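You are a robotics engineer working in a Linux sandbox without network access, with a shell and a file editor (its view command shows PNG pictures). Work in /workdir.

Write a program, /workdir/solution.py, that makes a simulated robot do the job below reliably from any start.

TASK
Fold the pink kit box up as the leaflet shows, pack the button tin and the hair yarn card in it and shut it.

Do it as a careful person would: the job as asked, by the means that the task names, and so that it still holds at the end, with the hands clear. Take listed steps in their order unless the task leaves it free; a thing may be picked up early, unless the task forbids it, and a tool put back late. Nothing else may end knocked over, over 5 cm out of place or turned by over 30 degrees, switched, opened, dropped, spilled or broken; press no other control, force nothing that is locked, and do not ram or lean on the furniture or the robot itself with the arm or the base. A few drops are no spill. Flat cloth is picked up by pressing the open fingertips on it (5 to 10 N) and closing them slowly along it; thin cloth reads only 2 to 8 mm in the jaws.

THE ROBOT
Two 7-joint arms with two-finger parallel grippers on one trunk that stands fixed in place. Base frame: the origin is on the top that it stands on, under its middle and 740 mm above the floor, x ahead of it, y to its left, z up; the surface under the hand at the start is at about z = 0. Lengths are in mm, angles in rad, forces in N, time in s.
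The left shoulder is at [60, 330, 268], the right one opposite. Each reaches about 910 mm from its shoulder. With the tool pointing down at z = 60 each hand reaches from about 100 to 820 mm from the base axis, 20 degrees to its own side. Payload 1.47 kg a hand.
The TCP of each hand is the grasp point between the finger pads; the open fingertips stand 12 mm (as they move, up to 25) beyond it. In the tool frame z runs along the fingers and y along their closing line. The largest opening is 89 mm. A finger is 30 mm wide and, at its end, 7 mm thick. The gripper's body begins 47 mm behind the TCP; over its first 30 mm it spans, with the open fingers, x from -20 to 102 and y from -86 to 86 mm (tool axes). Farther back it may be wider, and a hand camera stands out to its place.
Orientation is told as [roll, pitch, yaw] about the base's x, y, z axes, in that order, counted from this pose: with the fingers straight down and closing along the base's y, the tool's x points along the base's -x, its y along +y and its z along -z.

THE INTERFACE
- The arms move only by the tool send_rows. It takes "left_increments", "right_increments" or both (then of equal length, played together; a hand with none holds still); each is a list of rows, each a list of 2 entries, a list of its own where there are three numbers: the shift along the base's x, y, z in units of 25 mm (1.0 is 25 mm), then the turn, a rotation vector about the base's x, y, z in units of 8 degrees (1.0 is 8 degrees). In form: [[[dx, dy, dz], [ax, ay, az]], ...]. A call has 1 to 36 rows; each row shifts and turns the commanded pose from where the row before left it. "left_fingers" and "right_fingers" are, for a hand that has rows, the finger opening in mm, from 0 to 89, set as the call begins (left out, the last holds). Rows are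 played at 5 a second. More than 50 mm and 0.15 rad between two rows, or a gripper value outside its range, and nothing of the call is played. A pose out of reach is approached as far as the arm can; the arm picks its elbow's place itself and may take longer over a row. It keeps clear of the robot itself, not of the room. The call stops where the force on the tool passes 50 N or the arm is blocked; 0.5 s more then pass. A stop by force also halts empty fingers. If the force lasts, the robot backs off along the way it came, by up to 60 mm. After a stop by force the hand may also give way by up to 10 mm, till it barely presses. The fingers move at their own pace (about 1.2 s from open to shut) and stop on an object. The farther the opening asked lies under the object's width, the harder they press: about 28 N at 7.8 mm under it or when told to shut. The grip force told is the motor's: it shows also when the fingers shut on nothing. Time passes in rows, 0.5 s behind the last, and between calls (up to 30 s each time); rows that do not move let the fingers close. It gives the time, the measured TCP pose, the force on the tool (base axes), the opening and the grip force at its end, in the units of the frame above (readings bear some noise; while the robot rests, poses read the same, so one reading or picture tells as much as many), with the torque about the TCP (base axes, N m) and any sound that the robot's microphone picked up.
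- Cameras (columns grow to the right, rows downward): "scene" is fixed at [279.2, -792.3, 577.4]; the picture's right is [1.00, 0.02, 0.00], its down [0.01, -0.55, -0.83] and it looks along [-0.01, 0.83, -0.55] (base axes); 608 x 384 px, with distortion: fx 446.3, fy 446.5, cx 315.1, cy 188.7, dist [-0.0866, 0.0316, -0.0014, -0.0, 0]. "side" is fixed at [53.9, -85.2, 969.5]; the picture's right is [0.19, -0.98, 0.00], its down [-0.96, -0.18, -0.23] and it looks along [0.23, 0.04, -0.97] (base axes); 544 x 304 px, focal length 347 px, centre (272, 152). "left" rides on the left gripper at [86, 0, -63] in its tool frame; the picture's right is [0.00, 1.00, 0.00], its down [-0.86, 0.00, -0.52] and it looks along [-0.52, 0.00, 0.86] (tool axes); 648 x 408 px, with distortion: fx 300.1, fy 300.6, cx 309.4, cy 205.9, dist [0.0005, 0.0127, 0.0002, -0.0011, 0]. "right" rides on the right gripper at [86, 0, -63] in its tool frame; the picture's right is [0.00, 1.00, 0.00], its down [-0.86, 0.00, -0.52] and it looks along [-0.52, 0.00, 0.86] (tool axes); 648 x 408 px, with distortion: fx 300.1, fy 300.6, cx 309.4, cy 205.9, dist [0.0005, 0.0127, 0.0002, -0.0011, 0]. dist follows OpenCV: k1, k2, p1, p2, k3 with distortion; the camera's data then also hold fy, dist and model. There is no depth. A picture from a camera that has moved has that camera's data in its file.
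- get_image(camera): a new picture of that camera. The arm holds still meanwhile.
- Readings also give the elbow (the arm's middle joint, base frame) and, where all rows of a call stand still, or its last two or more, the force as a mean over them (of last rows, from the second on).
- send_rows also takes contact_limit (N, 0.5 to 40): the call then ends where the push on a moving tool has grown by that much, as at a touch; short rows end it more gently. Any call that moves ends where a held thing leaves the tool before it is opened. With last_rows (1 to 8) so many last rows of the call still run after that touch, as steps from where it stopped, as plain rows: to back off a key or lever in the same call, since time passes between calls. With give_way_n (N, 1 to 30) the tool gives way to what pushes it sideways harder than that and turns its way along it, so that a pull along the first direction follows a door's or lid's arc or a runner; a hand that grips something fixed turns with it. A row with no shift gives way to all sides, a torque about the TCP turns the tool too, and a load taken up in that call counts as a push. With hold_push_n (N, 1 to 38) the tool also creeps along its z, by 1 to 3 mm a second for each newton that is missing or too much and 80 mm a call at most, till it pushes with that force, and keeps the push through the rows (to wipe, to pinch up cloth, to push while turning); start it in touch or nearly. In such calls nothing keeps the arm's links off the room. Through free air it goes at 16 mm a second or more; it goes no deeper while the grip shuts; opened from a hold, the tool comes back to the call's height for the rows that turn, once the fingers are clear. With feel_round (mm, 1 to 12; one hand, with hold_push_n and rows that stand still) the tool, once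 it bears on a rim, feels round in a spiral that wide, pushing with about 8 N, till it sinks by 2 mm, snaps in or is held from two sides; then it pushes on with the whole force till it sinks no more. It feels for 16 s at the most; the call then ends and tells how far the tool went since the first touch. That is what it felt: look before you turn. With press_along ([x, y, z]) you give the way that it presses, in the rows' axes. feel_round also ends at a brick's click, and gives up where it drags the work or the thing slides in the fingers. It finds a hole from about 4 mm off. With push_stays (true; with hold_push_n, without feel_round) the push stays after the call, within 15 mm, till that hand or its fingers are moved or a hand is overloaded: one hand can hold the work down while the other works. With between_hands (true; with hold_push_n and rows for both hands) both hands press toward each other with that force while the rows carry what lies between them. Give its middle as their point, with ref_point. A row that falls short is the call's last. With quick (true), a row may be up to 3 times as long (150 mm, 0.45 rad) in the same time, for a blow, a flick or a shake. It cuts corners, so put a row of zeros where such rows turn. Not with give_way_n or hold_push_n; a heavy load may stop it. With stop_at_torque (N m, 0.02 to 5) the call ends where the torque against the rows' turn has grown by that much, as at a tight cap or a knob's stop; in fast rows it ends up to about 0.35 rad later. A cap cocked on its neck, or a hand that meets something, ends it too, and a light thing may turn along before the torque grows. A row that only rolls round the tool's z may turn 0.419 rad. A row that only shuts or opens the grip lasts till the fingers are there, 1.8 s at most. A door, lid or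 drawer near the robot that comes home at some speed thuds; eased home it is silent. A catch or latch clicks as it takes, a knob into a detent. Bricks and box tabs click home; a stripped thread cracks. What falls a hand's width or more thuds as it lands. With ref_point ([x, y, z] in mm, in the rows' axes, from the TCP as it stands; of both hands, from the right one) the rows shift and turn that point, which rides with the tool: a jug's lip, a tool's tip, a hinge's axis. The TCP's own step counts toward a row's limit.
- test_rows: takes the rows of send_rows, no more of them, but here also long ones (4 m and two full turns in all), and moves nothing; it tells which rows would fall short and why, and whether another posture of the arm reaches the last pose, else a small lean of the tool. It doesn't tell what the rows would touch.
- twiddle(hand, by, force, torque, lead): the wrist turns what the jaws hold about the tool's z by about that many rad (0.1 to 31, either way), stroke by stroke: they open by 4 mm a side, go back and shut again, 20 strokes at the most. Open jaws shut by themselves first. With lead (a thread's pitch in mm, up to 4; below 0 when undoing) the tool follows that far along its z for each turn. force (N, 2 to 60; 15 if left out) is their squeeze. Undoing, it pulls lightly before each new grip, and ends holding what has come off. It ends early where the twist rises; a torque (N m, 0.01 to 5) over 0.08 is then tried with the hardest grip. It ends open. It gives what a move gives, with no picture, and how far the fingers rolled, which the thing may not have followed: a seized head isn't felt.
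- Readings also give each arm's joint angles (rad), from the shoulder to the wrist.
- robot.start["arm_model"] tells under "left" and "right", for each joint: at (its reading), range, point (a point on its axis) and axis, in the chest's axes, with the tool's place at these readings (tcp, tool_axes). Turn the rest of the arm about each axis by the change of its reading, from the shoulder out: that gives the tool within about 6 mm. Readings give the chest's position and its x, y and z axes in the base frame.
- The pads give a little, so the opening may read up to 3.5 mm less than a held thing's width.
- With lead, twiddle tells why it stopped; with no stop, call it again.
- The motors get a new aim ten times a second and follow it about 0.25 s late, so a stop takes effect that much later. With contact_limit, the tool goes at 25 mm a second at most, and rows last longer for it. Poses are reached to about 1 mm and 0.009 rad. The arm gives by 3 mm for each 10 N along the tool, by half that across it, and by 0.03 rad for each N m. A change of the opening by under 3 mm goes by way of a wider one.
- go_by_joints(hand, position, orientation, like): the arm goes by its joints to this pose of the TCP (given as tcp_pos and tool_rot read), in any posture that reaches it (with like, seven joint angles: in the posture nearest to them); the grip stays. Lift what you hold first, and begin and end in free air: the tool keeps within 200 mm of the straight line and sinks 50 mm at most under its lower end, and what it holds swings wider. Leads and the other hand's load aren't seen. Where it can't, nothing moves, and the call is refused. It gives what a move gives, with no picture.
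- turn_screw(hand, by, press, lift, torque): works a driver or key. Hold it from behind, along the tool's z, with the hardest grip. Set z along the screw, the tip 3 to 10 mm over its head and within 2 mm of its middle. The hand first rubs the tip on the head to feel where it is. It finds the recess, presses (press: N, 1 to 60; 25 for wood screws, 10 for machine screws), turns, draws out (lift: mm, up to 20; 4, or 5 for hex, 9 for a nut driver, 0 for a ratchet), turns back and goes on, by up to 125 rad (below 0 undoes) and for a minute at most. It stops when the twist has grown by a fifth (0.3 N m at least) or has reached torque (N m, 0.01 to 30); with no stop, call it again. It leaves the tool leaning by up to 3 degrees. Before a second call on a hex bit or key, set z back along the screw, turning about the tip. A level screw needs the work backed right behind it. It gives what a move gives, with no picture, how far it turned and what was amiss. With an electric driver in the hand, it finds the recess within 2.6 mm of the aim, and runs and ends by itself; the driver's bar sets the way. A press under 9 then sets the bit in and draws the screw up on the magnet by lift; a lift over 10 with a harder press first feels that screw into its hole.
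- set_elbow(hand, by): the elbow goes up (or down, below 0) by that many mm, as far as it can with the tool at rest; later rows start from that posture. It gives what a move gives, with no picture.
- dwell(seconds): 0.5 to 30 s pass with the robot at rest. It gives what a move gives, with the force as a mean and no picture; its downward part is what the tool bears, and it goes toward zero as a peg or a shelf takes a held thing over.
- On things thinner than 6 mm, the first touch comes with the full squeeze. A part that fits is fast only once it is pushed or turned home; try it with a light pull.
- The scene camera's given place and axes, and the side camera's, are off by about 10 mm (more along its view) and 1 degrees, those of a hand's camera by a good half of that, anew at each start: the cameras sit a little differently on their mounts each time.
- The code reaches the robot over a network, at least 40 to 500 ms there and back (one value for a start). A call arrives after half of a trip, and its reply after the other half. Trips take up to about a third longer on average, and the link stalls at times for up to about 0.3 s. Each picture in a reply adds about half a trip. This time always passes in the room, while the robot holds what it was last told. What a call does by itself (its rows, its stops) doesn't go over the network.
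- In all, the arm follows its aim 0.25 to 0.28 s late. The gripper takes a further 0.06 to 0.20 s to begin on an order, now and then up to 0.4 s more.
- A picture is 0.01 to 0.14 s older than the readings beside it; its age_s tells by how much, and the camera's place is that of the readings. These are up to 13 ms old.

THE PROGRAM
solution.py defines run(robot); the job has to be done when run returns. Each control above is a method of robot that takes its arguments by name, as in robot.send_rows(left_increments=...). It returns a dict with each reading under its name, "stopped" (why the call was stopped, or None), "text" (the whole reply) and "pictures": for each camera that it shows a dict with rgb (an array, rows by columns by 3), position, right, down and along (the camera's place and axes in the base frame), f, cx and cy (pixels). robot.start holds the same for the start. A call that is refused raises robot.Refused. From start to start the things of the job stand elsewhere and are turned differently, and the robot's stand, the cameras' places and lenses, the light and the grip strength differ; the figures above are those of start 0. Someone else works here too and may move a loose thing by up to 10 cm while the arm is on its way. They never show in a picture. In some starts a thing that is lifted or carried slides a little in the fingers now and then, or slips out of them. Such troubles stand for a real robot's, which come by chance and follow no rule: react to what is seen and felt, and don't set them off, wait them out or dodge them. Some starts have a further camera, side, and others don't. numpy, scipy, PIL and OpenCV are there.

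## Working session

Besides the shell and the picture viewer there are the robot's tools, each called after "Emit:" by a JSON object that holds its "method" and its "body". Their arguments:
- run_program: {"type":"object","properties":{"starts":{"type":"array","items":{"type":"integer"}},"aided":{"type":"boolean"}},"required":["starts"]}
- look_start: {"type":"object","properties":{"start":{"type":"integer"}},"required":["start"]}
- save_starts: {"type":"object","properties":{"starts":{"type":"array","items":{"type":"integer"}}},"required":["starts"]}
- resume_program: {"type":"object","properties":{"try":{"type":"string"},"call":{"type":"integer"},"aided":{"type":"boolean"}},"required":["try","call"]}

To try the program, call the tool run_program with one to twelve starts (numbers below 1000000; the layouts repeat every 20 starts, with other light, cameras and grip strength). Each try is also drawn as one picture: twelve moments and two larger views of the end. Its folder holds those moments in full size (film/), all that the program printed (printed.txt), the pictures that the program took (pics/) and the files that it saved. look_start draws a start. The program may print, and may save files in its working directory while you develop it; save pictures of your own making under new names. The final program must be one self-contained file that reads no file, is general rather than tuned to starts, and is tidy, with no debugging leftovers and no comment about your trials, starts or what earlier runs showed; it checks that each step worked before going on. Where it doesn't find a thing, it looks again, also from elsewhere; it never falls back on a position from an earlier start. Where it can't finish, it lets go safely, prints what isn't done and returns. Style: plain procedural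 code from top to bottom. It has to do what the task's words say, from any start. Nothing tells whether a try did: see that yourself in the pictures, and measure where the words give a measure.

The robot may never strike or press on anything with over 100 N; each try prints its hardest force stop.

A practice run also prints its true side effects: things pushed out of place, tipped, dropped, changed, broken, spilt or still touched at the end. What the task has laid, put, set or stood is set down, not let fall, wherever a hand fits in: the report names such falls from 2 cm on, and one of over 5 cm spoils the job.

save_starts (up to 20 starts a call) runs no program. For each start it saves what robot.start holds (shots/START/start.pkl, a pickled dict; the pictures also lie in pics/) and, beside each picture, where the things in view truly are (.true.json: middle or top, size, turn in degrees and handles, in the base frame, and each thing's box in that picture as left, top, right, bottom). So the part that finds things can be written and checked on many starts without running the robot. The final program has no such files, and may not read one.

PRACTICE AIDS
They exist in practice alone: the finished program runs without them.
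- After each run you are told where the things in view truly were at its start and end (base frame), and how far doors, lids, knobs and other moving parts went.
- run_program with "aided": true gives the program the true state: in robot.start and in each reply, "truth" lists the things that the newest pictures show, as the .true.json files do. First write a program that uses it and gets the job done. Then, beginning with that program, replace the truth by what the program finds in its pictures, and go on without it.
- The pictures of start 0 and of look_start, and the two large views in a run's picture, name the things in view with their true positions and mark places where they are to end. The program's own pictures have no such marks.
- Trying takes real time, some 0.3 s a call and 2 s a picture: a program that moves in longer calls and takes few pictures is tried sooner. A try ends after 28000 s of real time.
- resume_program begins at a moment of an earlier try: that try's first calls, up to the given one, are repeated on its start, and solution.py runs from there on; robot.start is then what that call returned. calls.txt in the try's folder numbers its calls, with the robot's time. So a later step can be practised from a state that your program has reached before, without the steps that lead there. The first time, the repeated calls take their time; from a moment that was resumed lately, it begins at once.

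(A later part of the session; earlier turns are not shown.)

Emit:
{"method": "run_program", "body": {"starts": [1,4,7,11,12,15,16,17,18,19,20,33], "aided": true}}

```text
start 1: the program ran to its end; ended at 1396 s after 672 calls; force stops 0; side effects: none; picture: runs/051_start1/film.png
truly, at the start (base frame, mm): pink kit box middle [259.0, -133.0, 2.0], turned -178.0 degrees; button tin middle [468.0, -77.0, 10.0], turned -124.0 degrees; pink kit box inside top [259.0, -135.0, 3.0], turned -178.0 degrees; hair yarn card middle [438.0, -265.0, 10.0], turned -79.0 degrees; pink kit box lid flap middle [267.0, -419.0, 2.0], turned to 0.0 degrees (shut 90.0, open 0.0); pink kit box left lid wing middle [355.0, -329.0, 2.0], turned to 0.0 degrees (shut 90.0, open 0.0); white mast rod middle [463.0, 231.0, 53.0], turned -99.0 degrees; pink kit box lid middle [265.0, -328.0, 2.0], turned to 0.0 degrees (shut 90.0, open 0.0); thumb nut middle [405.0, 149.0, 8.0], turned -99.0 degrees; pink kit box left front ear middle [356.0, -28.0, 2.0], turned to -0.0 degrees (shut 90.0, open 0.0); bead doll leaflet middle [387.0, -785.0, 133.0], turned -99.0 degrees; thick mast rod middle [409.0, 239.0, 54.0], turned -99.0 degrees; kit box leaflet middle [643.0, -252.0, 133.0], turned -98.0 degrees; doll wig middle [150.0, -540.0, 17.0], turned -124.0 degrees; pink kit box left side middle [359.0, -130.0, 2.0], turned to -0.0 degrees (shut 90.0, open 0.0); pink kit box left back ear middle [362.0, -230.0, 2.0], turned to 0.0 degrees (shut 90.0, open 0.0)
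truly, at the end (base frame, mm): pink kit box middle [343.0, -37.0, 2.0], turned -171.0 degrees; button tin middle [311.0, -44.0, 13.0], turned -115.0 degrees; pink kit box inside top [343.0, -39.0, 3.0], turned -171.0 degrees; hair yarn card middle [363.0, -34.0, 13.0], turned 99.0 degrees; white mast rod middle [463.0, 231.0, 53.0], turned -99.0 degrees; thick mast rod middle [409.0, 239.0, 54.0], turned -99.0 degrees; spool pin middle [355.0, 248.0, 40.0], turned -99.0 degrees; pin block middle [365.0, 246.0, 10.0], turned -99.0 degrees; spool pin middle [310.0, 255.0, 40.0], turned -99.0 degrees; thumb nut middle [405.0, 149.0, 8.0], turned -99.0 degrees; spool pin middle [266.0, 262.0, 40.0], turned -99.0 degrees; kit box leaflet middle [644.0, -253.0, 133.0], turned -98.0 degrees; thread stand leaflet middle [719.0, 347.0, 133.0], turned -99.0 degrees; thread stand base middle [359.0, 404.0, 14.0], turned -99.0 degrees; pink kit box left front ear middle [378.0, 43.0, 25.0], turned to 89.6 degrees (shut 90.0, open 0.0); pink kit box wall top middle [331.0, 36.0, 50.0], turned to 74.3 degrees (shut 90.0, open 0.0)
truly, parts that move: pink kit box lid flap turns from 90 (shut) to 0 (open) degrees: 0 at the start, 0 to 136.2 on the way, 85.4 at the end; pink kit box left lid wing turns from 90 (shut) to 0 (open) degrees: 0 at the start, 0 to 155.8 on the way, 87.7 at the end; pink kit box lid turns from 90 (shut) to 0 (open) degrees: 0 at the start, -0.4 to 94.6 on the way, 94.3 at the end; pink kit box left front ear turns from 90 (shut) to 0 (open) degrees: -0 at the start, -73.1 to 157.6 on the way, 89.6 at the end; pink kit box left side turns from 90 (shut) to 0 (open) degrees: -0 at the start, -0 to 159.3 on the way, 89.6 at the end; pink kit box left back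 ear turns from 90 (shut) to 0 (open) degrees: 0 at the start, -73.1 to 158.2 on the way, 89.4 at the end; pink kit box inner wall turns from 90 (shut) to 0 (open) degrees: 0 at the start, 0 to 126.3 on the way, 104.5 at the end; pink kit box wall top turns from 90 (shut) to 0 (open) degrees: -0 at the start, -0.9 to 80.5 on the way, 74.3 at the end
Setback: the left hand was stopped: stopped in row 6 (left hand): the force on the tool changed by as much as was asked; the commanded pose now lies on the row's line, as far along as the tool got
The box is folded, packed and shut.

start 4: the program ran to its end; ended at 1299 s after 671 calls; force stops 1, the hardest at 50 N; side effects: none; picture: runs/051_start4/film.png
truly, at the start (base frame, mm): pink kit box middle [281.0, -170.0, 2.0], turned 146.0 degrees; button tin middle [481.0, -16.0, 10.0], turned -95.0 degrees; pink kit box inside top [280.0, -171.0, 3.0], turned 146.0 degrees; hair yarn card middle [463.0, -220.0, 10.0], turned -112.0 degrees; pink kit box inner wall middle [366.0, -42.0, 2.0], turned to 0.0 degrees (shut 90.0, open 0.0); bead doll leaflet middle [423.0, -750.0, 133.0], turned -99.0 degrees; pink kit box left lid wing middle [245.0, -384.0, 2.0], turned to 0.0 degrees (shut 90.0, open 0.0); thumb nut middle [440.0, 184.0, 8.0], turned -99.0 degrees; pink kit box wall top middle [351.0, -64.0, 2.0], turned to -0.0 degrees (shut 90.0, open 0.0); pink kit box left back ear middle [308.0, -308.0, 2.0], turned to 0.0 degrees (shut 90.0, open 0.0); doll wig middle [185.0, -505.0, 17.0], turned -124.0 degrees; pink kit box front wall middle [336.0, -86.0, 2.0], turned to -0.0 degrees (shut 90.0, open 0.0); pink kit box left front ear middle [421.0, -140.0, 2.0], turned to -0.0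 degrees (shut 90.0, open 0.0); doll arm middle [232.0, -685.0, 40.0], turned 81.0 degrees; white mast rod middle [499.0, 266.0, 53.0], turned -99.0 degrees; thick mast rod middle [445.0, 275.0, 54.0], turned -99.0 degrees
truly, at the end (base frame, mm): pink kit box middle [339.0, -37.0, 2.0], turned -171.0 degrees; button tin middle [307.0, -46.0, 13.0], turned -87.0 degrees; hair yarn card middle [360.0, -37.0, 13.0], turned 100.0 degrees; thick mast rod middle [445.0, 275.0, 54.0], turned -99.0 degrees; white mast rod middle [499.0, 266.0, 53.0], turned -99.0 degrees; spool pin middle [390.0, 283.0, 40.0], turned -99.0 degrees; thumb nut middle [440.0, 184.0, 8.0], turned -99.0 degrees; spool pin middle [346.0, 290.0, 40.0], turned -99.0 degrees; pin block middle [400.0, 282.0, 10.0], turned -99.0 degrees; spool pin middle [301.0, 297.0, 40.0], turned -99.0 degrees; thread guide ring middle [315.0, 189.0, 6.0], turned -99.0 degrees; pink kit box left front ear middle [374.0, 43.0, 25.0], turned to 89.6 degrees (shut 90.0, open 0.0); pink kit box wall top middle [327.0, 36.0, 49.0], turned to 77.9 degrees (shut 90.0, open 0.0); kit box leaflet middle [678.0, -223.0, 133.0], turned -99.0 degrees; pink kit box front wall middle [327.0, 39.0, 25.0], turned to 89.5 degrees (shut 90.0, open 0.0); pink kit box inner wall middle [328.0, 32.0, 27.0], turned to 101.0 degrees (shut 90.0, open 0.0)
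truly, parts that move: pink kit box inner wall turns from 90 (shut) to 0 (open) degrees: 0 at the start, 0 to 106.7 on the way, 101 at the end; pink kit box left lid wing turns from 90 (shut) to 0 (open) degrees: 0 at the start, 0 to 156.7 on the way, 87.7 at the end; pink kit box wall top turns from 90 (shut) to 0 (open) degrees: -0 at the start, -1.1 to 81 on the way, 77.9 at the end; pink kit box left back ear turns from 90 (shut) to 0 (open) degrees: 0 at the start, -73.8 to 157.9 on the way, 89.4 at the end; pink kit box front wall turns from 90 (shut) to 0 (open) degrees: -0 at the start, -0.1 to 90.6 on the way, 89.5 at the end; pink kit box left front ear turns from 90 (shut) to 0 (open) degrees: -0 at the start, -73.8 to 160 on the way, 89.6 at the end; pink kit box right front ear turns from 90 (shut) to 0 (open) degrees: -0 at the start, -73.2 to 160.2 on the way, 89.6 at the end; pink kit box right side turns from 90 (shut) to 0 (open) degrees: -0 at the start, -0 to 159.3 on the way, 89.5 at the end
Setback: the right hand was stopped: stopped in row 4 (right hand): the force on the tool passed its limit at 50 N (the readings are from after the stop); the commanded pose is now the measured one
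The box is folded, packed and shut.

start 7: the program ran to its end; ended at 1476 s after 627 calls; force stops 0; side effects: none; picture: runs/051_start7/film.png
truly, at the start (base frame, mm): pink kit box middle [283.0, -113.0, 2.0], turned 166.0 degrees; button tin middle [521.0, 6.0, 10.0], turned 100.0 degrees; pink kit box inside top [283.0, -114.0, 3.0], turned 166.0 degrees; hair yarn card middle [473.0, -210.0, 10.0], turned -64.0 degrees; kit box leaflet middle [678.0, -223.0, 133.0], turned -99.0 degrees; pink kit box inner wall middle [322.0, 36.0, 2.0], turned to 0.0 degrees (shut 90.0, open 0.0); pink kit box wall top middle [315.0, 11.0, 2.0], turned to -0.0 degrees (shut 90.0, open 0.0); pink kit box left lid wing middle [321.0, -327.0, 2.0], turned to 0.0 degrees (shut 90.0, open 0.0); pink kit box left front ear middle [406.0, -38.0, 2.0], turned to -0.0 degrees (shut 90.0, open 0.0); thumb nut middle [440.0, 184.0, 8.0], turned -99.0 degrees; pink kit box front wall middle [308.0, -15.0, 2.0], turned to -0.0 degrees (shut 90.0, open 0.0); thread guide ring middle [315.0, 189.0, 6.0], turned -99.0 degrees; pink kit box left back ear middle [355.0, -234.0, 2.0], turned to 0.0 degrees (shut 90.0, open 0.0); thick mast rod middle [445.0, 275.0, 54.0], turned -99.0 degrees; spool pin middle [390.0, 283.0, 40.0], turned -99.0 degrees; white mast rod middle [499.0, 266.0, 53.0], turned -99.0 degrees
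truly, at the end (base frame, mm): pink kit box middle [337.0, -37.0, 2.0], turned -170.0 degrees; button tin middle [312.0, -42.0, 13.0], turned 108.0 degrees; pink kit box inside top [337.0, -39.0, 3.0], turned -170.0 degrees; hair yarn card middle [359.0, -32.0, 13.0], turned 99.0 degrees; thick mast rod middle [445.0, 275.0, 54.0], turned -99.0 degrees; white mast rod middle [499.0, 266.0, 53.0], turned -99.0 degrees; spool pin middle [390.0, 283.0, 40.0], turned -99.0 degrees; thumb nut middle [440.0, 184.0, 8.0], turned -99.0 degrees; spool pin middle [346.0, 290.0, 40.0], turned -99.0 degrees; pin block middle [400.0, 282.0, 10.0], turned -99.0 degrees; spool pin middle [301.0, 297.0, 40.0], turned -99.0 degrees; thread guide ring middle [315.0, 189.0, 6.0], turned -99.0 degrees; pink kit box left front ear middle [371.0, 43.0, 25.0], turned to 89.6 degrees (shut 90.0, open 0.0); thread stand base middle [395.0, 439.0, 14.0], turned -99.0 degrees; pink kit box wall top middle [324.0, 35.0, 50.0], turned to 72.8 degrees (shut 90.0, open 0.0); kit box leaflet middle [678.0, -223.0, 133.0], turned -99.0 degrees
truly, parts that move: pink kit box inner wall turns from 90 (shut) to 0 (open) degrees: 0 at the start, 0 to 134.9 on the way, 106 at the end; pink kit box wall top turns from 90 (shut) to 0 (open) degrees: -0 at the start, -1 to 80.3 on the way, 72.8 at the end; pink kit box left lid wing turns from 90 (shut) to 0 (open) degrees: 0 at the start, 0 to 155.3 on the way, 88.2 at the end; pink kit box left front ear turns from 90 (shut) to 0 (open) degrees: -0 at the start, -75 to 160.3 on the way, 89.6 at the end; pink kit box front wall turns from 90 (shut) to 0 (open) degrees: -0 at the start, -0.1 to 90.7 on the way, 89.7 at the end; pink kit box left back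 ear turns from 90 (shut) to 0 (open) degrees: 0 at the start, -75 to 158.4 on the way, 89.4 at the end; pink kit box right front ear turns from 90 (shut) to 0 (open) degrees: -0 at the start, -72 to 160.4 on the way, 89.6 at the end; pink kit box left side turns from 90 (shut) to 0 (open) degrees: -0 at the start, -0 to 159.8 on the way, 90 at the end
The box is folded, packed and shut.

start 11: the program ran to its end; ended at 1353 s after 652 calls; force stops 0; side effects: none; picture: runs/051_start11/film.png
truly, at the start (base frame, mm): pink kit box middle [302.0, -4.0, 2.0], turned 143.0 degrees; button tin middle [469.0, -29.0, 10.0], turned -99.0 degrees; pink kit box inside top [301.0, -6.0, 3.0], turned 143.0 degrees; hair yarn card middle [441.0, -148.0, 10.0], turned -84.0 degrees; kit box leaflet middle [643.0, -188.0, 133.0], turned -99.0 degrees; pink kit box inner wall middle [395.0, 118.0, 2.0], turned to 0.0 degrees (shut 90.0, open 0.0); pink kit box wall top middle [379.0, 97.0, 2.0], turned to -0.0 degrees (shut 90.0, open 0.0); pink kit box left back ear middle [322.0, -144.0, 2.0], turned to 0.0 degrees (shut 90.0, open 0.0); pink kit box front wall middle [363.0, 76.0, 2.0], turned to -0.0 degrees (shut 90.0, open 0.0); thumb nut middle [405.0, 219.0, 8.0], turned -99.0 degrees; pink kit box left side middle [382.0, -65.0, 2.0], turned to -0.0 degrees (shut 90.0, open 0.0); pink kit box right front ear middle [284.0, 138.0, 2.0], turned to -0.0 degrees (shut 90.0, open 0.0); thick mast rod middle [409.0, 310.0, 54.0], turned -99.0 degrees; pink kit box left front ear middle [444.0, 17.0, 2.0], turned to -0.0 degrees (shut 90.0, open 0.0); white mast rod middle [464.0, 301.0, 53.0], turned -99.0 degrees; pink kit box left lid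 wing middle [254.0, -217.0, 2.0], turned to 0.0 degrees (shut 90.0, open 0.0)
truly, at the end (base frame, mm): pink kit box middle [338.0, -37.0, 2.0], turned -171.0 degrees; button tin middle [306.0, -42.0, 13.0], turned -89.0 degrees; pink kit box inside top [338.0, -38.0, 3.0], turned -171.0 degrees; hair yarn card middle [357.0, -33.0, 13.0], turned 99.0 degrees; white mast rod middle [464.0, 301.0, 53.0], turned -99.0 degrees; thick mast rod middle [409.0, 310.0, 54.0], turned -99.0 degrees; thumb nut middle [405.0, 219.0, 8.0], turned -99.0 degrees; spool pin middle [355.0, 319.0, 40.0], turned -99.0 degrees; pin block middle [365.0, 317.0, 10.0], turned -99.0 degrees; spool pin middle [310.0, 326.0, 40.0], turned -99.0 degrees; spool pin middle [266.0, 333.0, 40.0], turned -99.0 degrees; thread guide ring middle [279.0, 224.0, 6.0], turned -99.0 degrees; pink kit box left front ear middle [373.0, 43.0, 25.0], turned to 89.6 degrees (shut 90.0, open 0.0); pink kit box wall top middle [326.0, 36.0, 49.0], turned to 84.2 degrees (shut 90.0, open 0.0); thread stand leaflet middle [719.0, 418.0, 133.0], turned -99.0 degrees; kit box leaflet middle [643.0, -188.0, 133.0], turned -99.0 degrees
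truly, parts that move: pink kit box inner wall turns from 90 (shut) to 0 (open) degrees: 0 at the start, 0 to 108 on the way, 94.9 at the end; pink kit box wall top turns from 90 (shut) to 0 (open) degrees: -0 at the start, -1 to 97 on the way, 84.2 at the end; pink kit box left back ear turns from 90 (shut) to 0 (open) degrees: 0 at the start, -72.1 to 161.5 on the way, 89.4 at the end; pink kit box front wall turns from 90 (shut) to 0 (open) degrees: -0 at the start, -0.1 to 90.5 on the way, 89.4 at the end; pink kit box left side turns from 90 (shut) to 0 (open) degrees: -0 at the start, -0 to 158.7 on the way, 89.7 at the end; pink kit box right front ear turns from 90 (shut) to 0 (open) degrees: -0 at the start, -72.9 to 163.4 on the way, 89.6 at the end; pink kit box left front ear turns from 90 (shut) to 0 (open) degrees: -0 at the start, -72.2 to 157.7 on the way, 89.6 at the end; pink kit box left lid wing turns from 90 (shut) to 0 (open) degrees: 0 at the start, 0 to 156.3 on the way, 87.8 at the end
The box is folded, packed and shut.

start 12: the program ran to its end; ended at 1432 s after 623 calls; force stops 0; side effects: none; picture: runs/051_start12/film.png
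truly, at the start (base frame, mm): pink kit box middle [302.0, -106.0, 2.0], turned 164.0 degrees; button tin middle [517.0, 5.0, 10.0], turned 136.0 degrees; pink kit box inside top [302.0, -108.0, 3.0], turned 164.0 degrees; hair yarn card middle [491.0, -230.0, 10.0], turned -124.0 degrees; pink kit box inner wall middle [345.0, 41.0, 2.0], turned to 0.0 degrees (shut 90.0, open 0.0); pink kit box wall top middle [338.0, 16.0, 2.0], turned to -0.0 degrees (shut 90.0, open 0.0); pink kit box front wall middle [331.0, -10.0, 2.0], turned to -0.0 degrees (shut 90.0, open 0.0); pink kit box left front ear middle [427.0, -36.0, 2.0], turned to -0.0 degrees (shut 90.0, open 0.0); pink kit box left back ear middle [370.0, -230.0, 2.0], turned to 0.0 degrees (shut 90.0, open 0.0); thumb nut middle [440.0, 184.0, 8.0], turned -99.0 degrees; pink kit box left lid wing middle [333.0, -322.0, 2.0], turned to 0.0 degrees (shut 90.0, open 0.0); pink kit box right front ear middle [235.0, 20.0, 2.0], turned to -0.0 degrees (shut 90.0, open 0.0); thread guide ring middle [315.0, 189.0, 6.0], turned -99.0 degrees; pink kit box left side middle [399.0, -135.0, 2.0], turned to -0.0 degrees (shut 90.0, open 0.0); pink kit box back wall middle [274.0, -203.0, 2.0], turned to -0.0 degrees (shut 90.0, open 0.0); pink kit box lid middle [248.0, -294.0, 2.0], turned to 0.0 degrees (shut 90.0, open 0.0)
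truly, at the end (base frame, mm): pink kit box middle [338.0, -35.0, 2.0], turned -171.0 degrees; button tin middle [307.0, -43.0, 13.0], turned 144.0 degrees; pink kit box inside top [338.0, -37.0, 3.0], turned -171.0 degrees; hair yarn card middle [361.0, -33.0, 13.0], turned 98.0 degrees; thick mast rod middle [445.0, 275.0, 54.0], turned -99.0 degrees; white mast rod middle [499.0, 266.0, 53.0], turned -99.0 degrees; spool pin middle [390.0, 283.0, 40.0], turned -99.0 degrees; thumb nut middle [440.0, 184.0, 8.0], turned -99.0 degrees; spool pin middle [346.0, 290.0, 40.0], turned -99.0 degrees; pin block middle [400.0, 282.0, 10.0], turned -99.0 degrees; spool pin middle [301.0, 297.0, 40.0], turned -99.0 degrees; thread guide ring middle [315.0, 189.0, 6.0], turned -99.0 degrees; pink kit box left front ear middle [374.0, 44.0, 25.0], turned to 89.6 degrees (shut 90.0, open 0.0); pink kit box wall top middle [327.0, 37.0, 49.0], turned to 75.7 degrees (shut 90.0, open 0.0); thread stand base middle [395.0, 439.0, 14.0], turned -99.0 degrees; kit box leaflet middle [678.0, -223.0, 133.0], turned -99.0 degrees
truly, parts that move: pink kit box inner wall turns from 90 (shut) to 0 (open) degrees: 0 at the start, 0 to 125.3 on the way, 103.2 at the end; pink kit box wall top turns from 90 (shut) to 0 (open) degrees: -0 at the start, -1 to 81.5 on the way, 75.7 at the end; pink kit box front wall turns from 90 (shut) to 0 (open) degrees: -0 at the start, -0.1 to 90.7 on the way, 89.6 at the end; pink kit box left front ear turns from 90 (shut) to 0 (open) degrees: -0 at the start, -73.7 to 159.5 on the way, 89.6 at the end; pink kit box left back ear turns from 90 (shut) to 0 (open) degrees: 0 at the start, -73.7 to 159 on the way, 89.4 at the end; pink kit box left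 lid wing turns from 90 (shut) to 0 (open) degrees: 0 at the start, 0 to 154.8 on the way, 88.1 at the end; pink kit box right front ear turns from 90 (shut) to 0 (open) degrees: -0 at the start, -72.7 to 161.2 on the way, 89.6 at the end; pink kit box left side turns from 90 (shut) to 0 (open) degrees: -0 at the start, -0 to 159.6 on the way, 89.6 at the end
The box is folded, packed and shut.

start 15: the program ran to its end; ended at 1324 s after 698 calls; force stops 0; side effects: none; picture: runs/051_start15/film.png
truly, at the start (base frame, mm): pink kit box middle [302.0, -9.0, 2.0], turned 149.0 degrees; button tin middle [506.0, 140.0, 10.0], turned -28.0 degrees; pink kit box inside top [301.0, -10.0, 3.0], turned 149.0 degrees; hair yarn card middle [508.0, -44.0, 10.0], turned -85.0 degrees; kit box leaflet middle [678.0, -152.0, 133.0], turned -99.0 degrees; thumb nut middle [440.0, 255.0, 8.0], turned -99.0 degrees; thick mast rod middle [445.0, 345.0, 54.0], turned -99.0 degrees; pink kit box inner wall middle [381.0, 123.0, 2.0], turned to 0.0 degrees (shut 90.0, open 0.0); white mast rod middle [499.0, 337.0, 53.0], turned -99.0 degrees; pink kit box wall top middle [367.0, 100.0, 2.0], turned to -0.0 degrees (shut 90.0, open 0.0); spool pin middle [390.0, 354.0, 40.0], turned -99.0 degrees; thread guide ring middle [315.0, 260.0, 6.0], turned -99.0 degrees; pink kit box front wall middle [354.0, 77.0, 2.0], turned to -0.0 degrees (shut 90.0, open 0.0); spool pin middle [346.0, 361.0, 40.0], turned -99.0 degrees; pin block middle [400.0, 352.0, 10.0], turned -99.0 degrees; pink kit box left front ear middle [441.0, 28.0, 2.0], turned to -0.0 degrees (shut 90.0, open 0.0)
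truly, at the end (base frame, mm): pink kit box middle [338.0, -36.0, 2.0], turned -171.0 degrees; button tin middle [304.0, -44.0, 13.0], turned -19.0 degrees; pink kit box inside top [339.0, -37.0, 3.0], turned -171.0 degrees; hair yarn card middle [361.0, -33.0, 13.0], turned 99.0 degrees; white mast rod middle [499.0, 337.0, 53.0], turned -99.0 degrees; thick mast rod middle [445.0, 345.0, 54.0], turned -99.0 degrees; thumb nut middle [440.0, 255.0, 8.0], turned -99.0 degrees; spool pin middle [390.0, 354.0, 40.0], turned -99.0 degrees; spool pin middle [346.0, 361.0, 40.0], turned -99.0 degrees; pin block middle [400.0, 352.0, 10.0], turned -99.0 degrees; thread guide ring middle [315.0, 260.0, 6.0], turned -99.0 degrees; spool pin middle [301.0, 368.0, 40.0], turned -99.0 degrees; pink kit box left front ear middle [374.0, 44.0, 25.0], turned to 89.6 degrees (shut 90.0, open 0.0); pink kit box wall top middle [327.0, 37.0, 49.0], turned to 74.8 degrees (shut 90.0, open 0.0); pink kit box front wall middle [327.0, 40.0, 25.0], turned to 89.6 degrees (shut 90.0, open 0.0); pink kit box inner wall middle [328.0, 33.0, 27.0], turned to 104.0 degrees (shut 90.0, open 0.0)
truly, parts that move: pink kit box inner wall turns from 90 (shut) to 0 (open) degrees: 0 at the start, 0 to 126.3 on the way, 104 at the end; pink kit box wall top turns from 90 (shut) to 0 (open) degrees: -0 at the start, -1 to 81.3 on the way, 74.8 at the end; pink kit box front wall turns from 90 (shut) to 0 (open) degrees: -0 at the start, -0.1 to 90.6 on the way, 89.6 at the end; pink kit box left front ear turns from 90 (shut) to 0 (open) degrees: -0 at the start, -72.6 to 159.5 on the way, 89.6 at the end; pink kit box left side turns from 90 (shut) to 0 (open) degrees: -0 at the start, -0 to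 159.2 on the way, 89.6 at the end; pink kit box right side turns from 90 (shut) to 0 (open) degrees: -0 at the start, -0 to 159.5 on the way, 89.6 at the end; pink kit box right front ear turns from 90 (shut) to 0 (open) degrees: -0 at the start, -73.4 to 159.6 on the way, 89.6 at the end; pink kit box back wall turns from 90 (shut) to 0 (open) degrees: -0 at the start, -1.9 to 90.5 on the way, 87.4 at the end
Setback: the button tin has slipped out
The box is folded, packed and shut.

start 16: the program ran to its end; ended at 1239 s after 640 calls; force stops 0; side effects: none; picture: runs/051_start16/film.png
truly, at the start (base frame, mm): pink kit box middle [233.0, -67.0, 2.0], turned 155.0 degrees; button tin middle [364.0, 148.0, 10.0], turned 110.0 degrees; pink kit box inside top [233.0, -68.0, 3.0], turned 155.0 degrees; hair yarn card middle [438.0, -121.0, 10.0], turned -79.0 degrees; kit box leaflet middle [607.0, -152.0, 133.0], turned -99.0 degrees; pink kit box left back ear middle [281.0, -199.0, 2.0], turned to 0.0 degrees (shut 90.0, open 0.0); pink kit box left side middle [324.0, -109.0, 2.0], turned to -0.0 degrees (shut 90.0, open 0.0); pink kit box inner wall middle [299.0, 72.0, 2.0], turned to 0.0 degrees (shut 90.0, open 0.0); thumb nut middle [370.0, 255.0, 8.0], turned -99.0 degrees; pink kit box wall top middle [287.0, 48.0, 2.0], turned to -0.0 degrees (shut 90.0, open 0.0); thick mast rod middle [374.0, 345.0, 54.0], turned -99.0 degrees; pink kit box front wall middle [276.0, 24.0, 2.0], turned to -0.0 degrees (shut 90.0, open 0.0); white mast rod middle [428.0, 337.0, 53.0], turned -99.0 degrees; pink kit box left lid wing middle [230.0, -284.0, 2.0], turned to 0.0 degrees (shut 90.0, open 0.0); pink kit box left front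 ear middle [367.0, -17.0, 2.0], turned to -0.0 degrees (shut 90.0, open 0.0); thread guide ring middle [244.0, 260.0, 6.0], turned -99.0 degrees
truly, at the end (base frame, mm): pink kit box middle [335.0, -34.0, 2.0], turned -170.0 degrees; button tin middle [303.0, -43.0, 13.0], turned 120.0 degrees; pink kit box inside top [335.0, -36.0, 3.0], turned -170.0 degrees; hair yarn card middle [356.0, -30.0, 13.0], turned 100.0 degrees; white mast rod middle [428.0, 337.0, 53.0], turned -99.0 degrees; thick mast rod middle [374.0, 345.0, 54.0], turned -99.0 degrees; thumb nut middle [370.0, 255.0, 8.0], turned -99.0 degrees; spool pin middle [320.0, 354.0, 40.0], turned -99.0 degrees; pin block middle [329.0, 352.0, 10.0], turned -99.0 degrees; spool pin middle [275.0, 361.0, 40.0], turned -99.0 degrees; pink kit box left front ear middle [369.0, 47.0, 25.0], turned to 89.6 degrees (shut 90.0, open 0.0); pink kit box wall top middle [322.0, 38.0, 50.0], turned to 74.2 degrees (shut 90.0, open 0.0); thread stand leaflet middle [683.0, 453.0, 133.0], turned -99.0 degrees; thread guide ring middle [244.0, 260.0, 6.0], turned -99.0 degrees; pink kit box front wall middle [321.0, 42.0, 25.0], turned to 89.6 degrees (shut 90.0, open 0.0); pink kit box inner wall middle [323.0, 35.0, 27.0], turned to 104.6 degrees (shut 90.0, open 0.0)
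truly, parts that move: pink kit box left back ear turns from 90 (shut) to 0 (open) degrees: 0 at the start, -72.4 to 159 on the way, 89.4 at the end; pink kit box left side turns from 90 (shut) to 0 (open) degrees: -0 at the start, -0 to 159.4 on the way, 89.5 at the end; pink kit box inner wall turns from 90 (shut) to 0 (open) degrees: 0 at the start, 0 to 128.9 on the way, 104.6 at the end; pink kit box wall top turns from 90 (shut) to 0 (open) degrees: -0 at the start, -1 to 80.7 on the way, 74.2 at the end; pink kit box front wall turns from 90 (shut) to 0 (open) degrees: -0 at the start, -0.2 to 90.6 on the way, 89.6 at the end; pink kit box left lid wing turns from 90 (shut) to 0 (open) degrees: 0 at the start, 0 to 154.8 on the way, 87.7 at the end; pink kit box left front ear turns from 90 (shut) to 0 (open) degrees: -0 at the start, -72.5 to 159.1 on the way, 89.6 at the end; pink kit box right front ear turns from 90 (shut) to 0 (open) degrees: -0 at the start, -75 to 161.5 on the way, 89.6 at the end
The box is folded, packed and shut.

start 17: the program ran to its end; ended at 1411 s after 769 calls; force stops 0; side effects: none; picture: runs/051_start17/film.png
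truly, at the start (base frame, mm): pink kit box middle [224.0, -74.0, 2.0], turned 173.0 degrees; button tin middle [396.0, 79.0, 10.0], turned 34.0 degrees; pink kit box inside top [224.0, -76.0, 3.0], turned 173.0 degrees; hair yarn card middle [405.0, -143.0, 10.0], turned -67.0 degrees; kit box leaflet middle [572.0, -188.0, 133.0], turned -99.0 degrees; pink kit box left lid wing middle [289.0, -282.0, 2.0], turned to 0.0 degrees (shut 90.0, open 0.0); pink kit box left back ear middle [311.0, -185.0, 2.0], turned to 0.0 degrees (shut 90.0, open 0.0); pink kit box lid middle [200.0, -268.0, 2.0], turned to 0.0 degrees (shut 90.0, open 0.0); pink kit box lid flap middle [189.0, -357.0, 2.0], turned to 0.0 degrees (shut 90.0, open 0.0); white mast rod middle [393.0, 301.0, 53.0], turned -99.0 degrees; pink kit box left side middle [324.0, -86.0, 2.0], turned to -0.0 degrees (shut 90.0, open 0.0); pink kit box left front ear middle [336.0, 16.0, 2.0], turned to -0.0 degrees (shut 90.0, open 0.0); pink kit box back wall middle [212.0, -173.0, 2.0], turned to -0.0 degrees (shut 90.0, open 0.0); thumb nut middle [334.0, 220.0, 8.0], turned -99.0 degrees; thick mast rod middle [339.0, 310.0, 54.0], turned -99.0 degrees; thread stand leaflet middle [648.0, 418.0, 133.0], turned -99.0 degrees
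truly, at the end (base frame, mm): pink kit box middle [333.0, -34.0, 2.0], turned -169.0 degrees; button tin middle [605.0, 144.0, 10.0], turned 33.0 degrees; pink kit box inside top [333.0, -36.0, 3.0], turned -169.0 degrees; hair yarn card middle [492.0, 130.0, 10.0], turned -11.0 degrees; white mast rod middle [393.0, 301.0, 53.0], turned -99.0 degrees; thick mast rod middle [339.0, 310.0, 54.0], turned -99.0 degrees; pink kit box lid flap middle [375.0, -261.0, 123.0], turned to 73.4 degrees (shut 90.0, open 0.0); thread stand leaflet middle [638.0, 418.0, 133.0], turned -101.0 degrees; spool pin middle [284.0, 319.0, 40.0], turned -99.0 degrees; pin block middle [294.0, 317.0, 10.0], turned -99.0 degrees; kit box leaflet middle [577.0, -191.0, 133.0], turned -100.0 degrees; pink kit box left lid wing middle [434.0, -187.0, 83.0], turned to 91.2 degrees (shut 90.0, open 0.0); pink kit box left front ear middle [366.0, 47.0, 26.0], turned to 89.6 degrees (shut 90.0, open 0.0); pink kit box wall top middle [319.0, 38.0, 49.0], turned to 74.8 degrees (shut 90.0, open 0.0); spool pin middle [240.0, 326.0, 40.0], turned -99.0 degrees; pink kit box lid middle [365.0, -207.0, 66.0], turned to -0.2 degrees (shut 90.0, open 0.0)
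truly, parts that move: pink kit box left lid wing turns from 90 (shut) to 0 (open) degrees: 0 at the start, 0 to 157.5 on the way, 91.2 at the end; pink kit box left back ear turns from 90 (shut) to 0 (open) degrees: 0 at the start, -73.3 to 157.8 on the way, 83.2 at the end; pink kit box lid turns from 90 (shut) to 0 (open) degrees: 0 at the start, -0.4 to 10.2 on the way, -0.2 at the end; pink kit box lid flap turns from 90 (shut) to 0 (open) degrees: 0 at the start, 0 to 132.1 on the way, 73.4 at the end; pink kit box left side turns from 90 (shut) to 0 (open) degrees: -0 at the start, -0 to 159.2 on the way, 88.7 at the end; pink kit box left front ear turns from 90 (shut) to 0 (open) degrees: -0 at the start, -73.3 to 158.8 on the way, 89.6 at the end; pink kit box back wall turns from 90 (shut) to 0 (open) degrees: -0 at the start, -1.6 to 35.1 on the way, 33 at the end; pink kit box inner wall turns from 90 (shut) to 0 (open) degrees: 0 at the start, 0 to 126.3 on the way, 104.1 at the end
Setback: the hair yarn card has slipped out
Setback: the left hand was stopped: stopped in row 6 (left hand): the force on the tool changed by as much as was asked; the commanded pose now lies on the row's line, as far along as the tool got
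Stopped: there is no room to put the hair yarn card aside. Not done: pack the tin and the yarn card, shut the lid.

start 18: the program ran to its end; ended at 1502 s after 672 calls; force stops 0; side effects: none; picture: runs/051_start18/film.png
truly, at the start (base frame, mm): pink kit box middle [198.0, -48.0, 2.0], turned -170.0 degrees; button tin middle [446.0, 59.0, 10.0], turned -86.0 degrees; pink kit box inside top [199.0, -49.0, 3.0], turned -170.0 degrees; hair yarn card middle [427.0, -160.0, 10.0], turned -66.0 degrees; pink kit box left front ear middle [280.0, 70.0, 2.0], turned to -0.0 degrees (shut 90.0, open 0.0); thumb nut middle [370.0, 255.0, 8.0], turned -99.0 degrees; pink kit box left side middle [297.0, -31.0, 2.0], turned to -0.0 degrees (shut 90.0, open 0.0); kit box leaflet middle [607.0, -152.0, 133.0], turned -99.0 degrees; white mast rod middle [428.0, 337.0, 53.0], turned -99.0 degrees; pink kit box left lid wing middle [320.0, -228.0, 2.0], turned to 0.0 degrees (shut 90.0, open 0.0); thick mast rod middle [374.0, 345.0, 54.0], turned -99.0 degrees; pink kit box lid flap middle [246.0, -329.0, 2.0], turned to 0.0 degrees (shut 90.0, open 0.0); pink kit box lid middle [231.0, -240.0, 2.0], turned to 0.0 degrees (shut 90.0, open 0.0); pink kit box left back ear middle [313.0, -129.0, 2.0], turned to 0.0 degrees (shut 90.0, open 0.0); spool pin middle [320.0, 354.0, 40.0], turned -99.0 degrees; thread guide ring middle [244.0, 260.0, 6.0], turned -99.0 degrees
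truly, at the end (base frame, mm): pink kit box middle [342.0, -35.0, 2.0], turned -171.0 degrees; button tin middle [311.0, -43.0, 13.0], turned -76.0 degrees; pink kit box inside top [342.0, -37.0, 3.0], turned -171.0 degrees; hair yarn card middle [361.0, -27.0, 13.0], turned 99.0 degrees; white mast rod middle [428.0, 337.0, 53.0], turned -99.0 degrees; thick mast rod middle [374.0, 345.0, 54.0], turned -99.0 degrees; thumb nut middle [370.0, 255.0, 8.0], turned -99.0 degrees; spool pin middle [320.0, 354.0, 40.0], turned -99.0 degrees; pin block middle [329.0, 352.0, 10.0], turned -99.0 degrees; pink kit box left front ear middle [377.0, 45.0, 25.0], turned to 89.6 degrees (shut 90.0, open 0.0); spool pin middle [275.0, 361.0, 40.0], turned -99.0 degrees; pink kit box wall top middle [330.0, 37.0, 50.0], turned to 73.8 degrees (shut 90.0, open 0.0); thread stand leaflet middle [683.0, 453.0, 133.0], turned -99.0 degrees; pink kit box front wall middle [329.0, 41.0, 25.0], turned to 89.7 degrees (shut 90.0, open 0.0); pink kit box inner wall middle [331.0, 34.0, 27.0], turned to 105.0 degrees (shut 90.0, open 0.0); thread guide ring middle [244.0, 260.0, 6.0], turned -99.0 degrees
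truly, parts that move: pink kit box left front ear turns from 90 (shut) to 0 (open) degrees: -0 at the start, -74.5 to 158.8 on the way, 89.6 at the end; pink kit box left side turns from 90 (shut) to 0 (open) degrees: -0 at the start, -0 to 159.5 on the way, 90 at the end; pink kit box left lid wing turns from 90 (shut) to 0 (open) degrees: 0 at the start, 0 to 156.3 on the way, 87.8 at the end; pink kit box lid flap turns from 90 (shut) to 0 (open) degrees: 0 at the start, 0 to 136.6 on the way, 85.5 at the end; pink kit box lid turns from 90 (shut) to 0 (open) degrees: 0 at the start, -0.5 to 94.4 on the way, 94.2 at the end; pink kit box left back ear turns from 90 (shut) to 0 (open) degrees: 0 at the start, -74.4 to 158.7 on the way, 89.4 at the end; pink kit box front wall turns from 90 (shut) to 0 (open) degrees: -0 at the start, -0.2 to 90.7 on the way, 89.7 at the end; pink kit box wall top turns from 90 (shut) to 0 (open) degrees: -0 at the start, -1 to 80.8 on the way, 73.8 at the end
The box is folded, packed and shut.

start 19: the program ran to its end; ended at 1446 s after 733 calls; force stops 1, the hardest at 50 N; side effects: none; picture: runs/051_start19/film.png
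truly, at the start (base frame, mm): pink kit box middle [245.0, -42.0, 2.0], turned -165.0 degrees; button tin middle [398.0, 97.0, 10.0], turned 24.0 degrees; pink kit box inside top [246.0, -44.0, 3.0], turned -165.0 degrees; hair yarn card middle [428.0, -116.0, 10.0], turned -99.0 degrees; kit box leaflet middle [607.0, -152.0, 133.0], turned -99.0 degrees; pink kit box left lid wing middle [382.0, -212.0, 2.0], turned to 0.0 degrees (shut 90.0, open 0.0); pink kit box left back ear middle [367.0, -114.0, 2.0], turned to 0.0 degrees (shut 90.0, open 0.0); pink kit box lid middle [294.0, -231.0, 2.0], turned to 0.0 degrees (shut 90.0, open 0.0); thumb nut middle [370.0, 255.0, 8.0], turned -99.0 degrees; pink kit box left front ear middle [316.0, 82.0, 2.0], turned to -0.0 degrees (shut 90.0, open 0.0); thick mast rod middle [374.0, 345.0, 54.0], turned -99.0 degrees; pink kit box lid flap middle [317.0, -319.0, 2.0], turned to 0.0 degrees (shut 90.0, open 0.0); pink kit box back wall middle [270.0, -139.0, 2.0], turned to -0.0 degrees (shut 90.0, open 0.0); white mast rod middle [428.0, 337.0, 53.0], turned -99.0 degrees; spool pin middle [320.0, 354.0, 40.0], turned -99.0 degrees; thread guide ring middle [244.0, 260.0, 6.0], turned -99.0 degrees
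truly, at the end (base frame, mm): pink kit box middle [336.0, -37.0, 2.0], turned -171.0 degrees; button tin middle [306.0, -42.0, 13.0], turned 34.0 degrees; pink kit box inside top [336.0, -38.0, 3.0], turned -171.0 degrees; hair yarn card middle [360.0, -33.0, 13.0], turned 99.0 degrees; white mast rod middle [428.0, 337.0, 53.0], turned -99.0 degrees; thick mast rod middle [374.0, 345.0, 54.0], turned -99.0 degrees; thumb nut middle [370.0, 255.0, 8.0], turned -99.0 degrees; spool pin middle [320.0, 354.0, 40.0], turned -99.0 degrees; pin block middle [329.0, 352.0, 10.0], turned -99.0 degrees; spool pin middle [275.0, 361.0, 40.0], turned -99.0 degrees; pink kit box left front ear middle [371.0, 43.0, 25.0], turned to 89.6 degrees (shut 90.0, open 0.0); pink kit box wall top middle [324.0, 36.0, 50.0], turned to 74.5 degrees (shut 90.0, open 0.0); thread stand leaflet middle [683.0, 453.0, 133.0], turned -99.0 degrees; pink kit box front wall middle [324.0, 39.0, 25.0], turned to 89.6 degrees (shut 90.0, open 0.0); thread guide ring middle [244.0, 260.0, 6.0], turned -99.0 degrees; pink kit box inner wall middle [325.0, 32.0, 27.0], turned to 104.3 degrees (shut 90.0, open 0.0)
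truly, parts that move: pink kit box left lid wing turns from 90 (shut) to 0 (open) degrees: 0 at the start, 0 to 158.8 on the way, 90.5 at the end; pink kit box left back ear turns from 90 (shut) to 0 (open) degrees: 0 at the start, -73.5 to 159.5 on the way, 89.4 at the end; pink kit box lid turns from 90 (shut) to 0 (open) degrees: 0 at the start, -0.7 to 94.2 on the way, 94 at the end; pink kit box left front ear turns from 90 (shut) to 0 (open) degrees: -0 at the start, -73.6 to 160.4 on the way, 89.6 at the end; pink kit box lid flap turns from 90 (shut) to 0 (open) degrees: 0 at the start, 0 to 131.2 on the way, 85.7 at the end; pink kit box back wall turns from 90 (shut) to 0 (open) degrees: -0 at the start, -1.3 to 90.5 on the way, 87.4 at the end; pink kit box left side turns from 90 (shut) to 0 (open) degrees: -0 at the start, -0 to 159.2 on the way, 89.5 at the end; pink kit box front wall turns from 90 (shut) to 0 (open) degrees: -0 at the start, -0.1 to 90.7 on the way, 89.6 at the end
Setback: the left hand was stopped: stopped in row 7 (left hand): the force on the tool changed by as much as was asked; the commanded pose now lies on the row's line, as far along as the tool got
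Setback: the right hand was stopped: stopped in row 6 (right hand): the force on the tool passed its limit at 50 N (the readings are from after the stop); the commanded pose is now the measured one
Setback: the left hand was stopped: out of reach
The box is folded, packed and shut.

start 20: the program ran to its end; ended at 1304 s after 631 calls; force stops 0; side effects: none; picture: runs/051_start20/film.png
truly, at the start (base frame, mm): pink kit box middle [216.0, 17.0, 2.0], turned 163.0 degrees; button tin middle [448.0, 39.0, 10.0], turned -126.0 degrees; pink kit box inside top [216.0, 15.0, 3.0], turned 163.0 degrees; hair yarn card middle [381.0, -122.0, 10.0], turned -110.0 degrees; kit box leaflet middle [607.0, -152.0, 133.0], turned -99.0 degrees; pink kit box left front ear middle [342.0, 85.0, 2.0], turned to -0.0 degrees (shut 90.0, open 0.0); pink kit box left back ear middle [282.0, -108.0, 2.0], turned to 0.0 degrees (shut 90.0, open 0.0); thumb nut middle [370.0, 255.0, 8.0], turned -99.0 degrees; white mast rod middle [428.0, 337.0, 53.0], turned -99.0 degrees; pink kit box left lid wing middle [244.0, -199.0, 2.0], turned to 0.0 degrees (shut 90.0, open 0.0); thick mast rod middle [374.0, 345.0, 54.0], turned -99.0 degrees; pink kit box left side middle [312.0, -12.0, 2.0], turned to -0.0 degrees (shut 90.0, open 0.0); pink kit box inner wall middle [261.0, 164.0, 2.0], turned to 0.0 degrees (shut 90.0, open 0.0); pink kit box wall top middle [253.0, 139.0, 2.0], turned to -0.0 degrees (shut 90.0, open 0.0); pink kit box front wall middle [246.0, 113.0, 2.0], turned to -0.0 degrees (shut 90.0, open 0.0); spool pin middle [320.0, 354.0, 40.0], turned -99.0 degrees
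truly, at the end (base frame, mm): pink kit box middle [339.0, -36.0, 2.0], turned -171.0 degrees; button tin middle [308.0, -43.0, 13.0], turned -112.0 degrees; pink kit box inside top [340.0, -38.0, 3.0], turned -171.0 degrees; hair yarn card middle [361.0, -33.0, 13.0], turned 99.0 degrees; white mast rod middle [428.0, 337.0, 53.0], turned -99.0 degrees; thick mast rod middle [374.0, 345.0, 54.0], turned -99.0 degrees; thumb nut middle [370.0, 255.0, 8.0], turned -99.0 degrees; spool pin middle [320.0, 354.0, 40.0], turned -99.0 degrees; pin block middle [329.0, 352.0, 10.0], turned -99.0 degrees; spool pin middle [275.0, 361.0, 40.0], turned -99.0 degrees; pink kit box left front ear middle [375.0, 44.0, 25.0], turned to 89.6 degrees (shut 90.0, open 0.0); pink kit box wall top middle [328.0, 36.0, 50.0], turned to 74.3 degrees (shut 90.0, open 0.0); thread stand leaflet middle [683.0, 453.0, 133.0], turned -99.0 degrees; pink kit box front wall middle [327.0, 40.0, 25.0], turned to 89.6 degrees (shut 90.0, open 0.0); thread guide ring middle [244.0, 260.0, 6.0], turned -99.0 degrees; pink kit box inner wall middle [328.0, 33.0, 27.0], turned to 104.5 degrees (shut 90.0, open 0.0)
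truly, parts that move: pink kit box left front ear turns from 90 (shut) to 0 (open) degrees: -0 at the start, -72.2 to 159.7 on the way, 89.6 at the end; pink kit box left back ear turns from 90 (shut) to 0 (open) degrees: 0 at the start, -72.2 to 160.7 on the way, 89.4 at the end; pink kit box left lid wing turns from 90 (shut) to 0 (open) degrees: 0 at the start, 0 to 155.8 on the way, 87.7 at the end; pink kit box left side turns from 90 (shut) to 0 (open) degrees: -0 at the start, -0 to 159.1 on the way, 89.5 at the end; pink kit box inner wall turns from 90 (shut) to 0 (open) degrees: 0 at the start, 0 to 135.1 on the way, 104.5 at the end; pink kit box wall top turns from 90 (shut) to 0 (open) degrees: -0 at the start, -1 to 80.5 on the way, 74.3 at the end; pink kit box front wall turns from 90 (shut) to 0 (open) degrees: -0 at the start, -0.1 to 90.6 on the way, 89.6 at the end; pink kit box back wall turns from 90 (shut) to 0 (open) degrees: -0 at the start, -1.1 to 90.5 on the way, 87.4 at the end
The box is folded, packed and shut.

start 33: the program ran to its end; ended at 1377 s after 627 calls; force stops 0; side effects: none; picture: runs/051_start33/film.png
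truly, at the start (base frame, mm): pink kit box middle [246.0, -44.0, 2.0], turned 148.0 degrees; button tin middle [458.0, 49.0, 10.0], turned 34.0 degrees; pink kit box inside top [245.0, -46.0, 3.0], turned 148.0 degrees; hair yarn card middle [408.0, -122.0, 10.0], turned -101.0 degrees; kit box leaflet middle [607.0, -152.0, 133.0], turned -99.0 degrees; pink kit box inner wall middle [329.0, 85.0, 2.0], turned to 0.0 degrees (shut 90.0, open 0.0); pink kit box left front ear middle [386.0, -12.0, 2.0], turned to -0.0 degrees (shut 90.0, open 0.0); pink kit box wall top middle [315.0, 63.0, 2.0], turned to -0.0 degrees (shut 90.0, open 0.0); pink kit box left back ear middle [277.0, -182.0, 2.0], turned to 0.0 degrees (shut 90.0, open 0.0); thumb nut middle [370.0, 255.0, 8.0], turned -99.0 degrees; pink kit box left side middle [331.0, -98.0, 2.0], turned to -0.0 degrees (shut 90.0, open 0.0); pink kit box front wall middle [300.0, 40.0, 2.0], turned to -0.0 degrees (shut 90.0, open 0.0); white mast rod middle [428.0, 337.0, 53.0], turned -99.0 degrees; thick mast rod middle [374.0, 345.0, 54.0], turned -99.0 degrees; pink kit box left lid wing middle [216.0, -260.0, 2.0], turned to 0.0 degrees (shut 90.0, open 0.0); pink kit box right front ear middle [217.0, 96.0, 2.0], turned to -0.0 degrees (shut 90.0, open 0.0)
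truly, at the end (base frame, mm): pink kit box middle [337.0, -36.0, 2.0], turned -170.0 degrees; button tin middle [304.0, -45.0, 13.0], turned 43.0 degrees; pink kit box inside top [337.0, -37.0, 3.0], turned -170.0 degrees; hair yarn card middle [361.0, -33.0, 13.0], turned 99.0 degrees; thick mast rod middle [374.0, 345.0, 54.0], turned -99.0 degrees; thumb nut middle [370.0, 255.0, 8.0], turned -99.0 degrees; spool pin middle [320.0, 354.0, 40.0], turned -99.0 degrees; pin block middle [329.0, 352.0, 10.0], turned -99.0 degrees; spool pin middle [275.0, 361.0, 40.0], turned -99.0 degrees; pink kit box left front ear middle [372.0, 45.0, 25.0], turned to 89.6 degrees (shut 90.0, open 0.0); pink kit box wall top middle [325.0, 37.0, 50.0], turned to 73.7 degrees (shut 90.0, open 0.0); thread stand leaflet middle [683.0, 453.0, 133.0], turned -99.0 degrees; pink kit box front wall middle [324.0, 40.0, 25.0], turned to 89.7 degrees (shut 90.0, open 0.0); thread guide ring middle [244.0, 260.0, 6.0], turned -99.0 degrees; pink kit box inner wall middle [326.0, 33.0, 27.0], turned to 105.1 degrees (shut 90.0, open 0.0); pink kit box lid flap middle [326.0, 29.0, 24.0], turned to 85.1 degrees (shut 90.0, open 0.0)
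truly, parts that move: pink kit box inner wall turns from 90 (shut) to 0 (open) degrees: 0 at the start, 0 to 132.2 on the way, 105.1 at the end; pink kit box left front ear turns from 90 (shut) to 0 (open) degrees: -0 at the start, -72.4 to 159.2 on the way, 89.6 at the end; pink kit box wall top turns from 90 (shut) to 0 (open) degrees: -0 at the start, -1 to 80.4 on the way, 73.7 at the end; pink kit box left back ear turns from 90 (shut) to 0 (open) degrees: 0 at the start, -72.3 to 160.4 on the way, 89.4 at the end; pink kit box left side turns from 90 (shut) to 0 (open) degrees: -0 at the start, -0 to 159.2 on the way, 89.6 at the end; pink kit box front wall turns from 90 (shut) to 0 (open) degrees: -0 at the start, -0.1 to 90.7 on the way, 89.7 at the end; pink kit box left lid wing turns from 90 (shut) to 0 (open) degrees: 0 at the start, 0 to 154.2 on the way, 87.7 at the end; pink kit box right front ear turns from 90 (shut) to 0 (open) degrees: -0 at the start, -72.2 to 159.9 on the way, 89.6 at the end
The box is folded, packed and shut.
```

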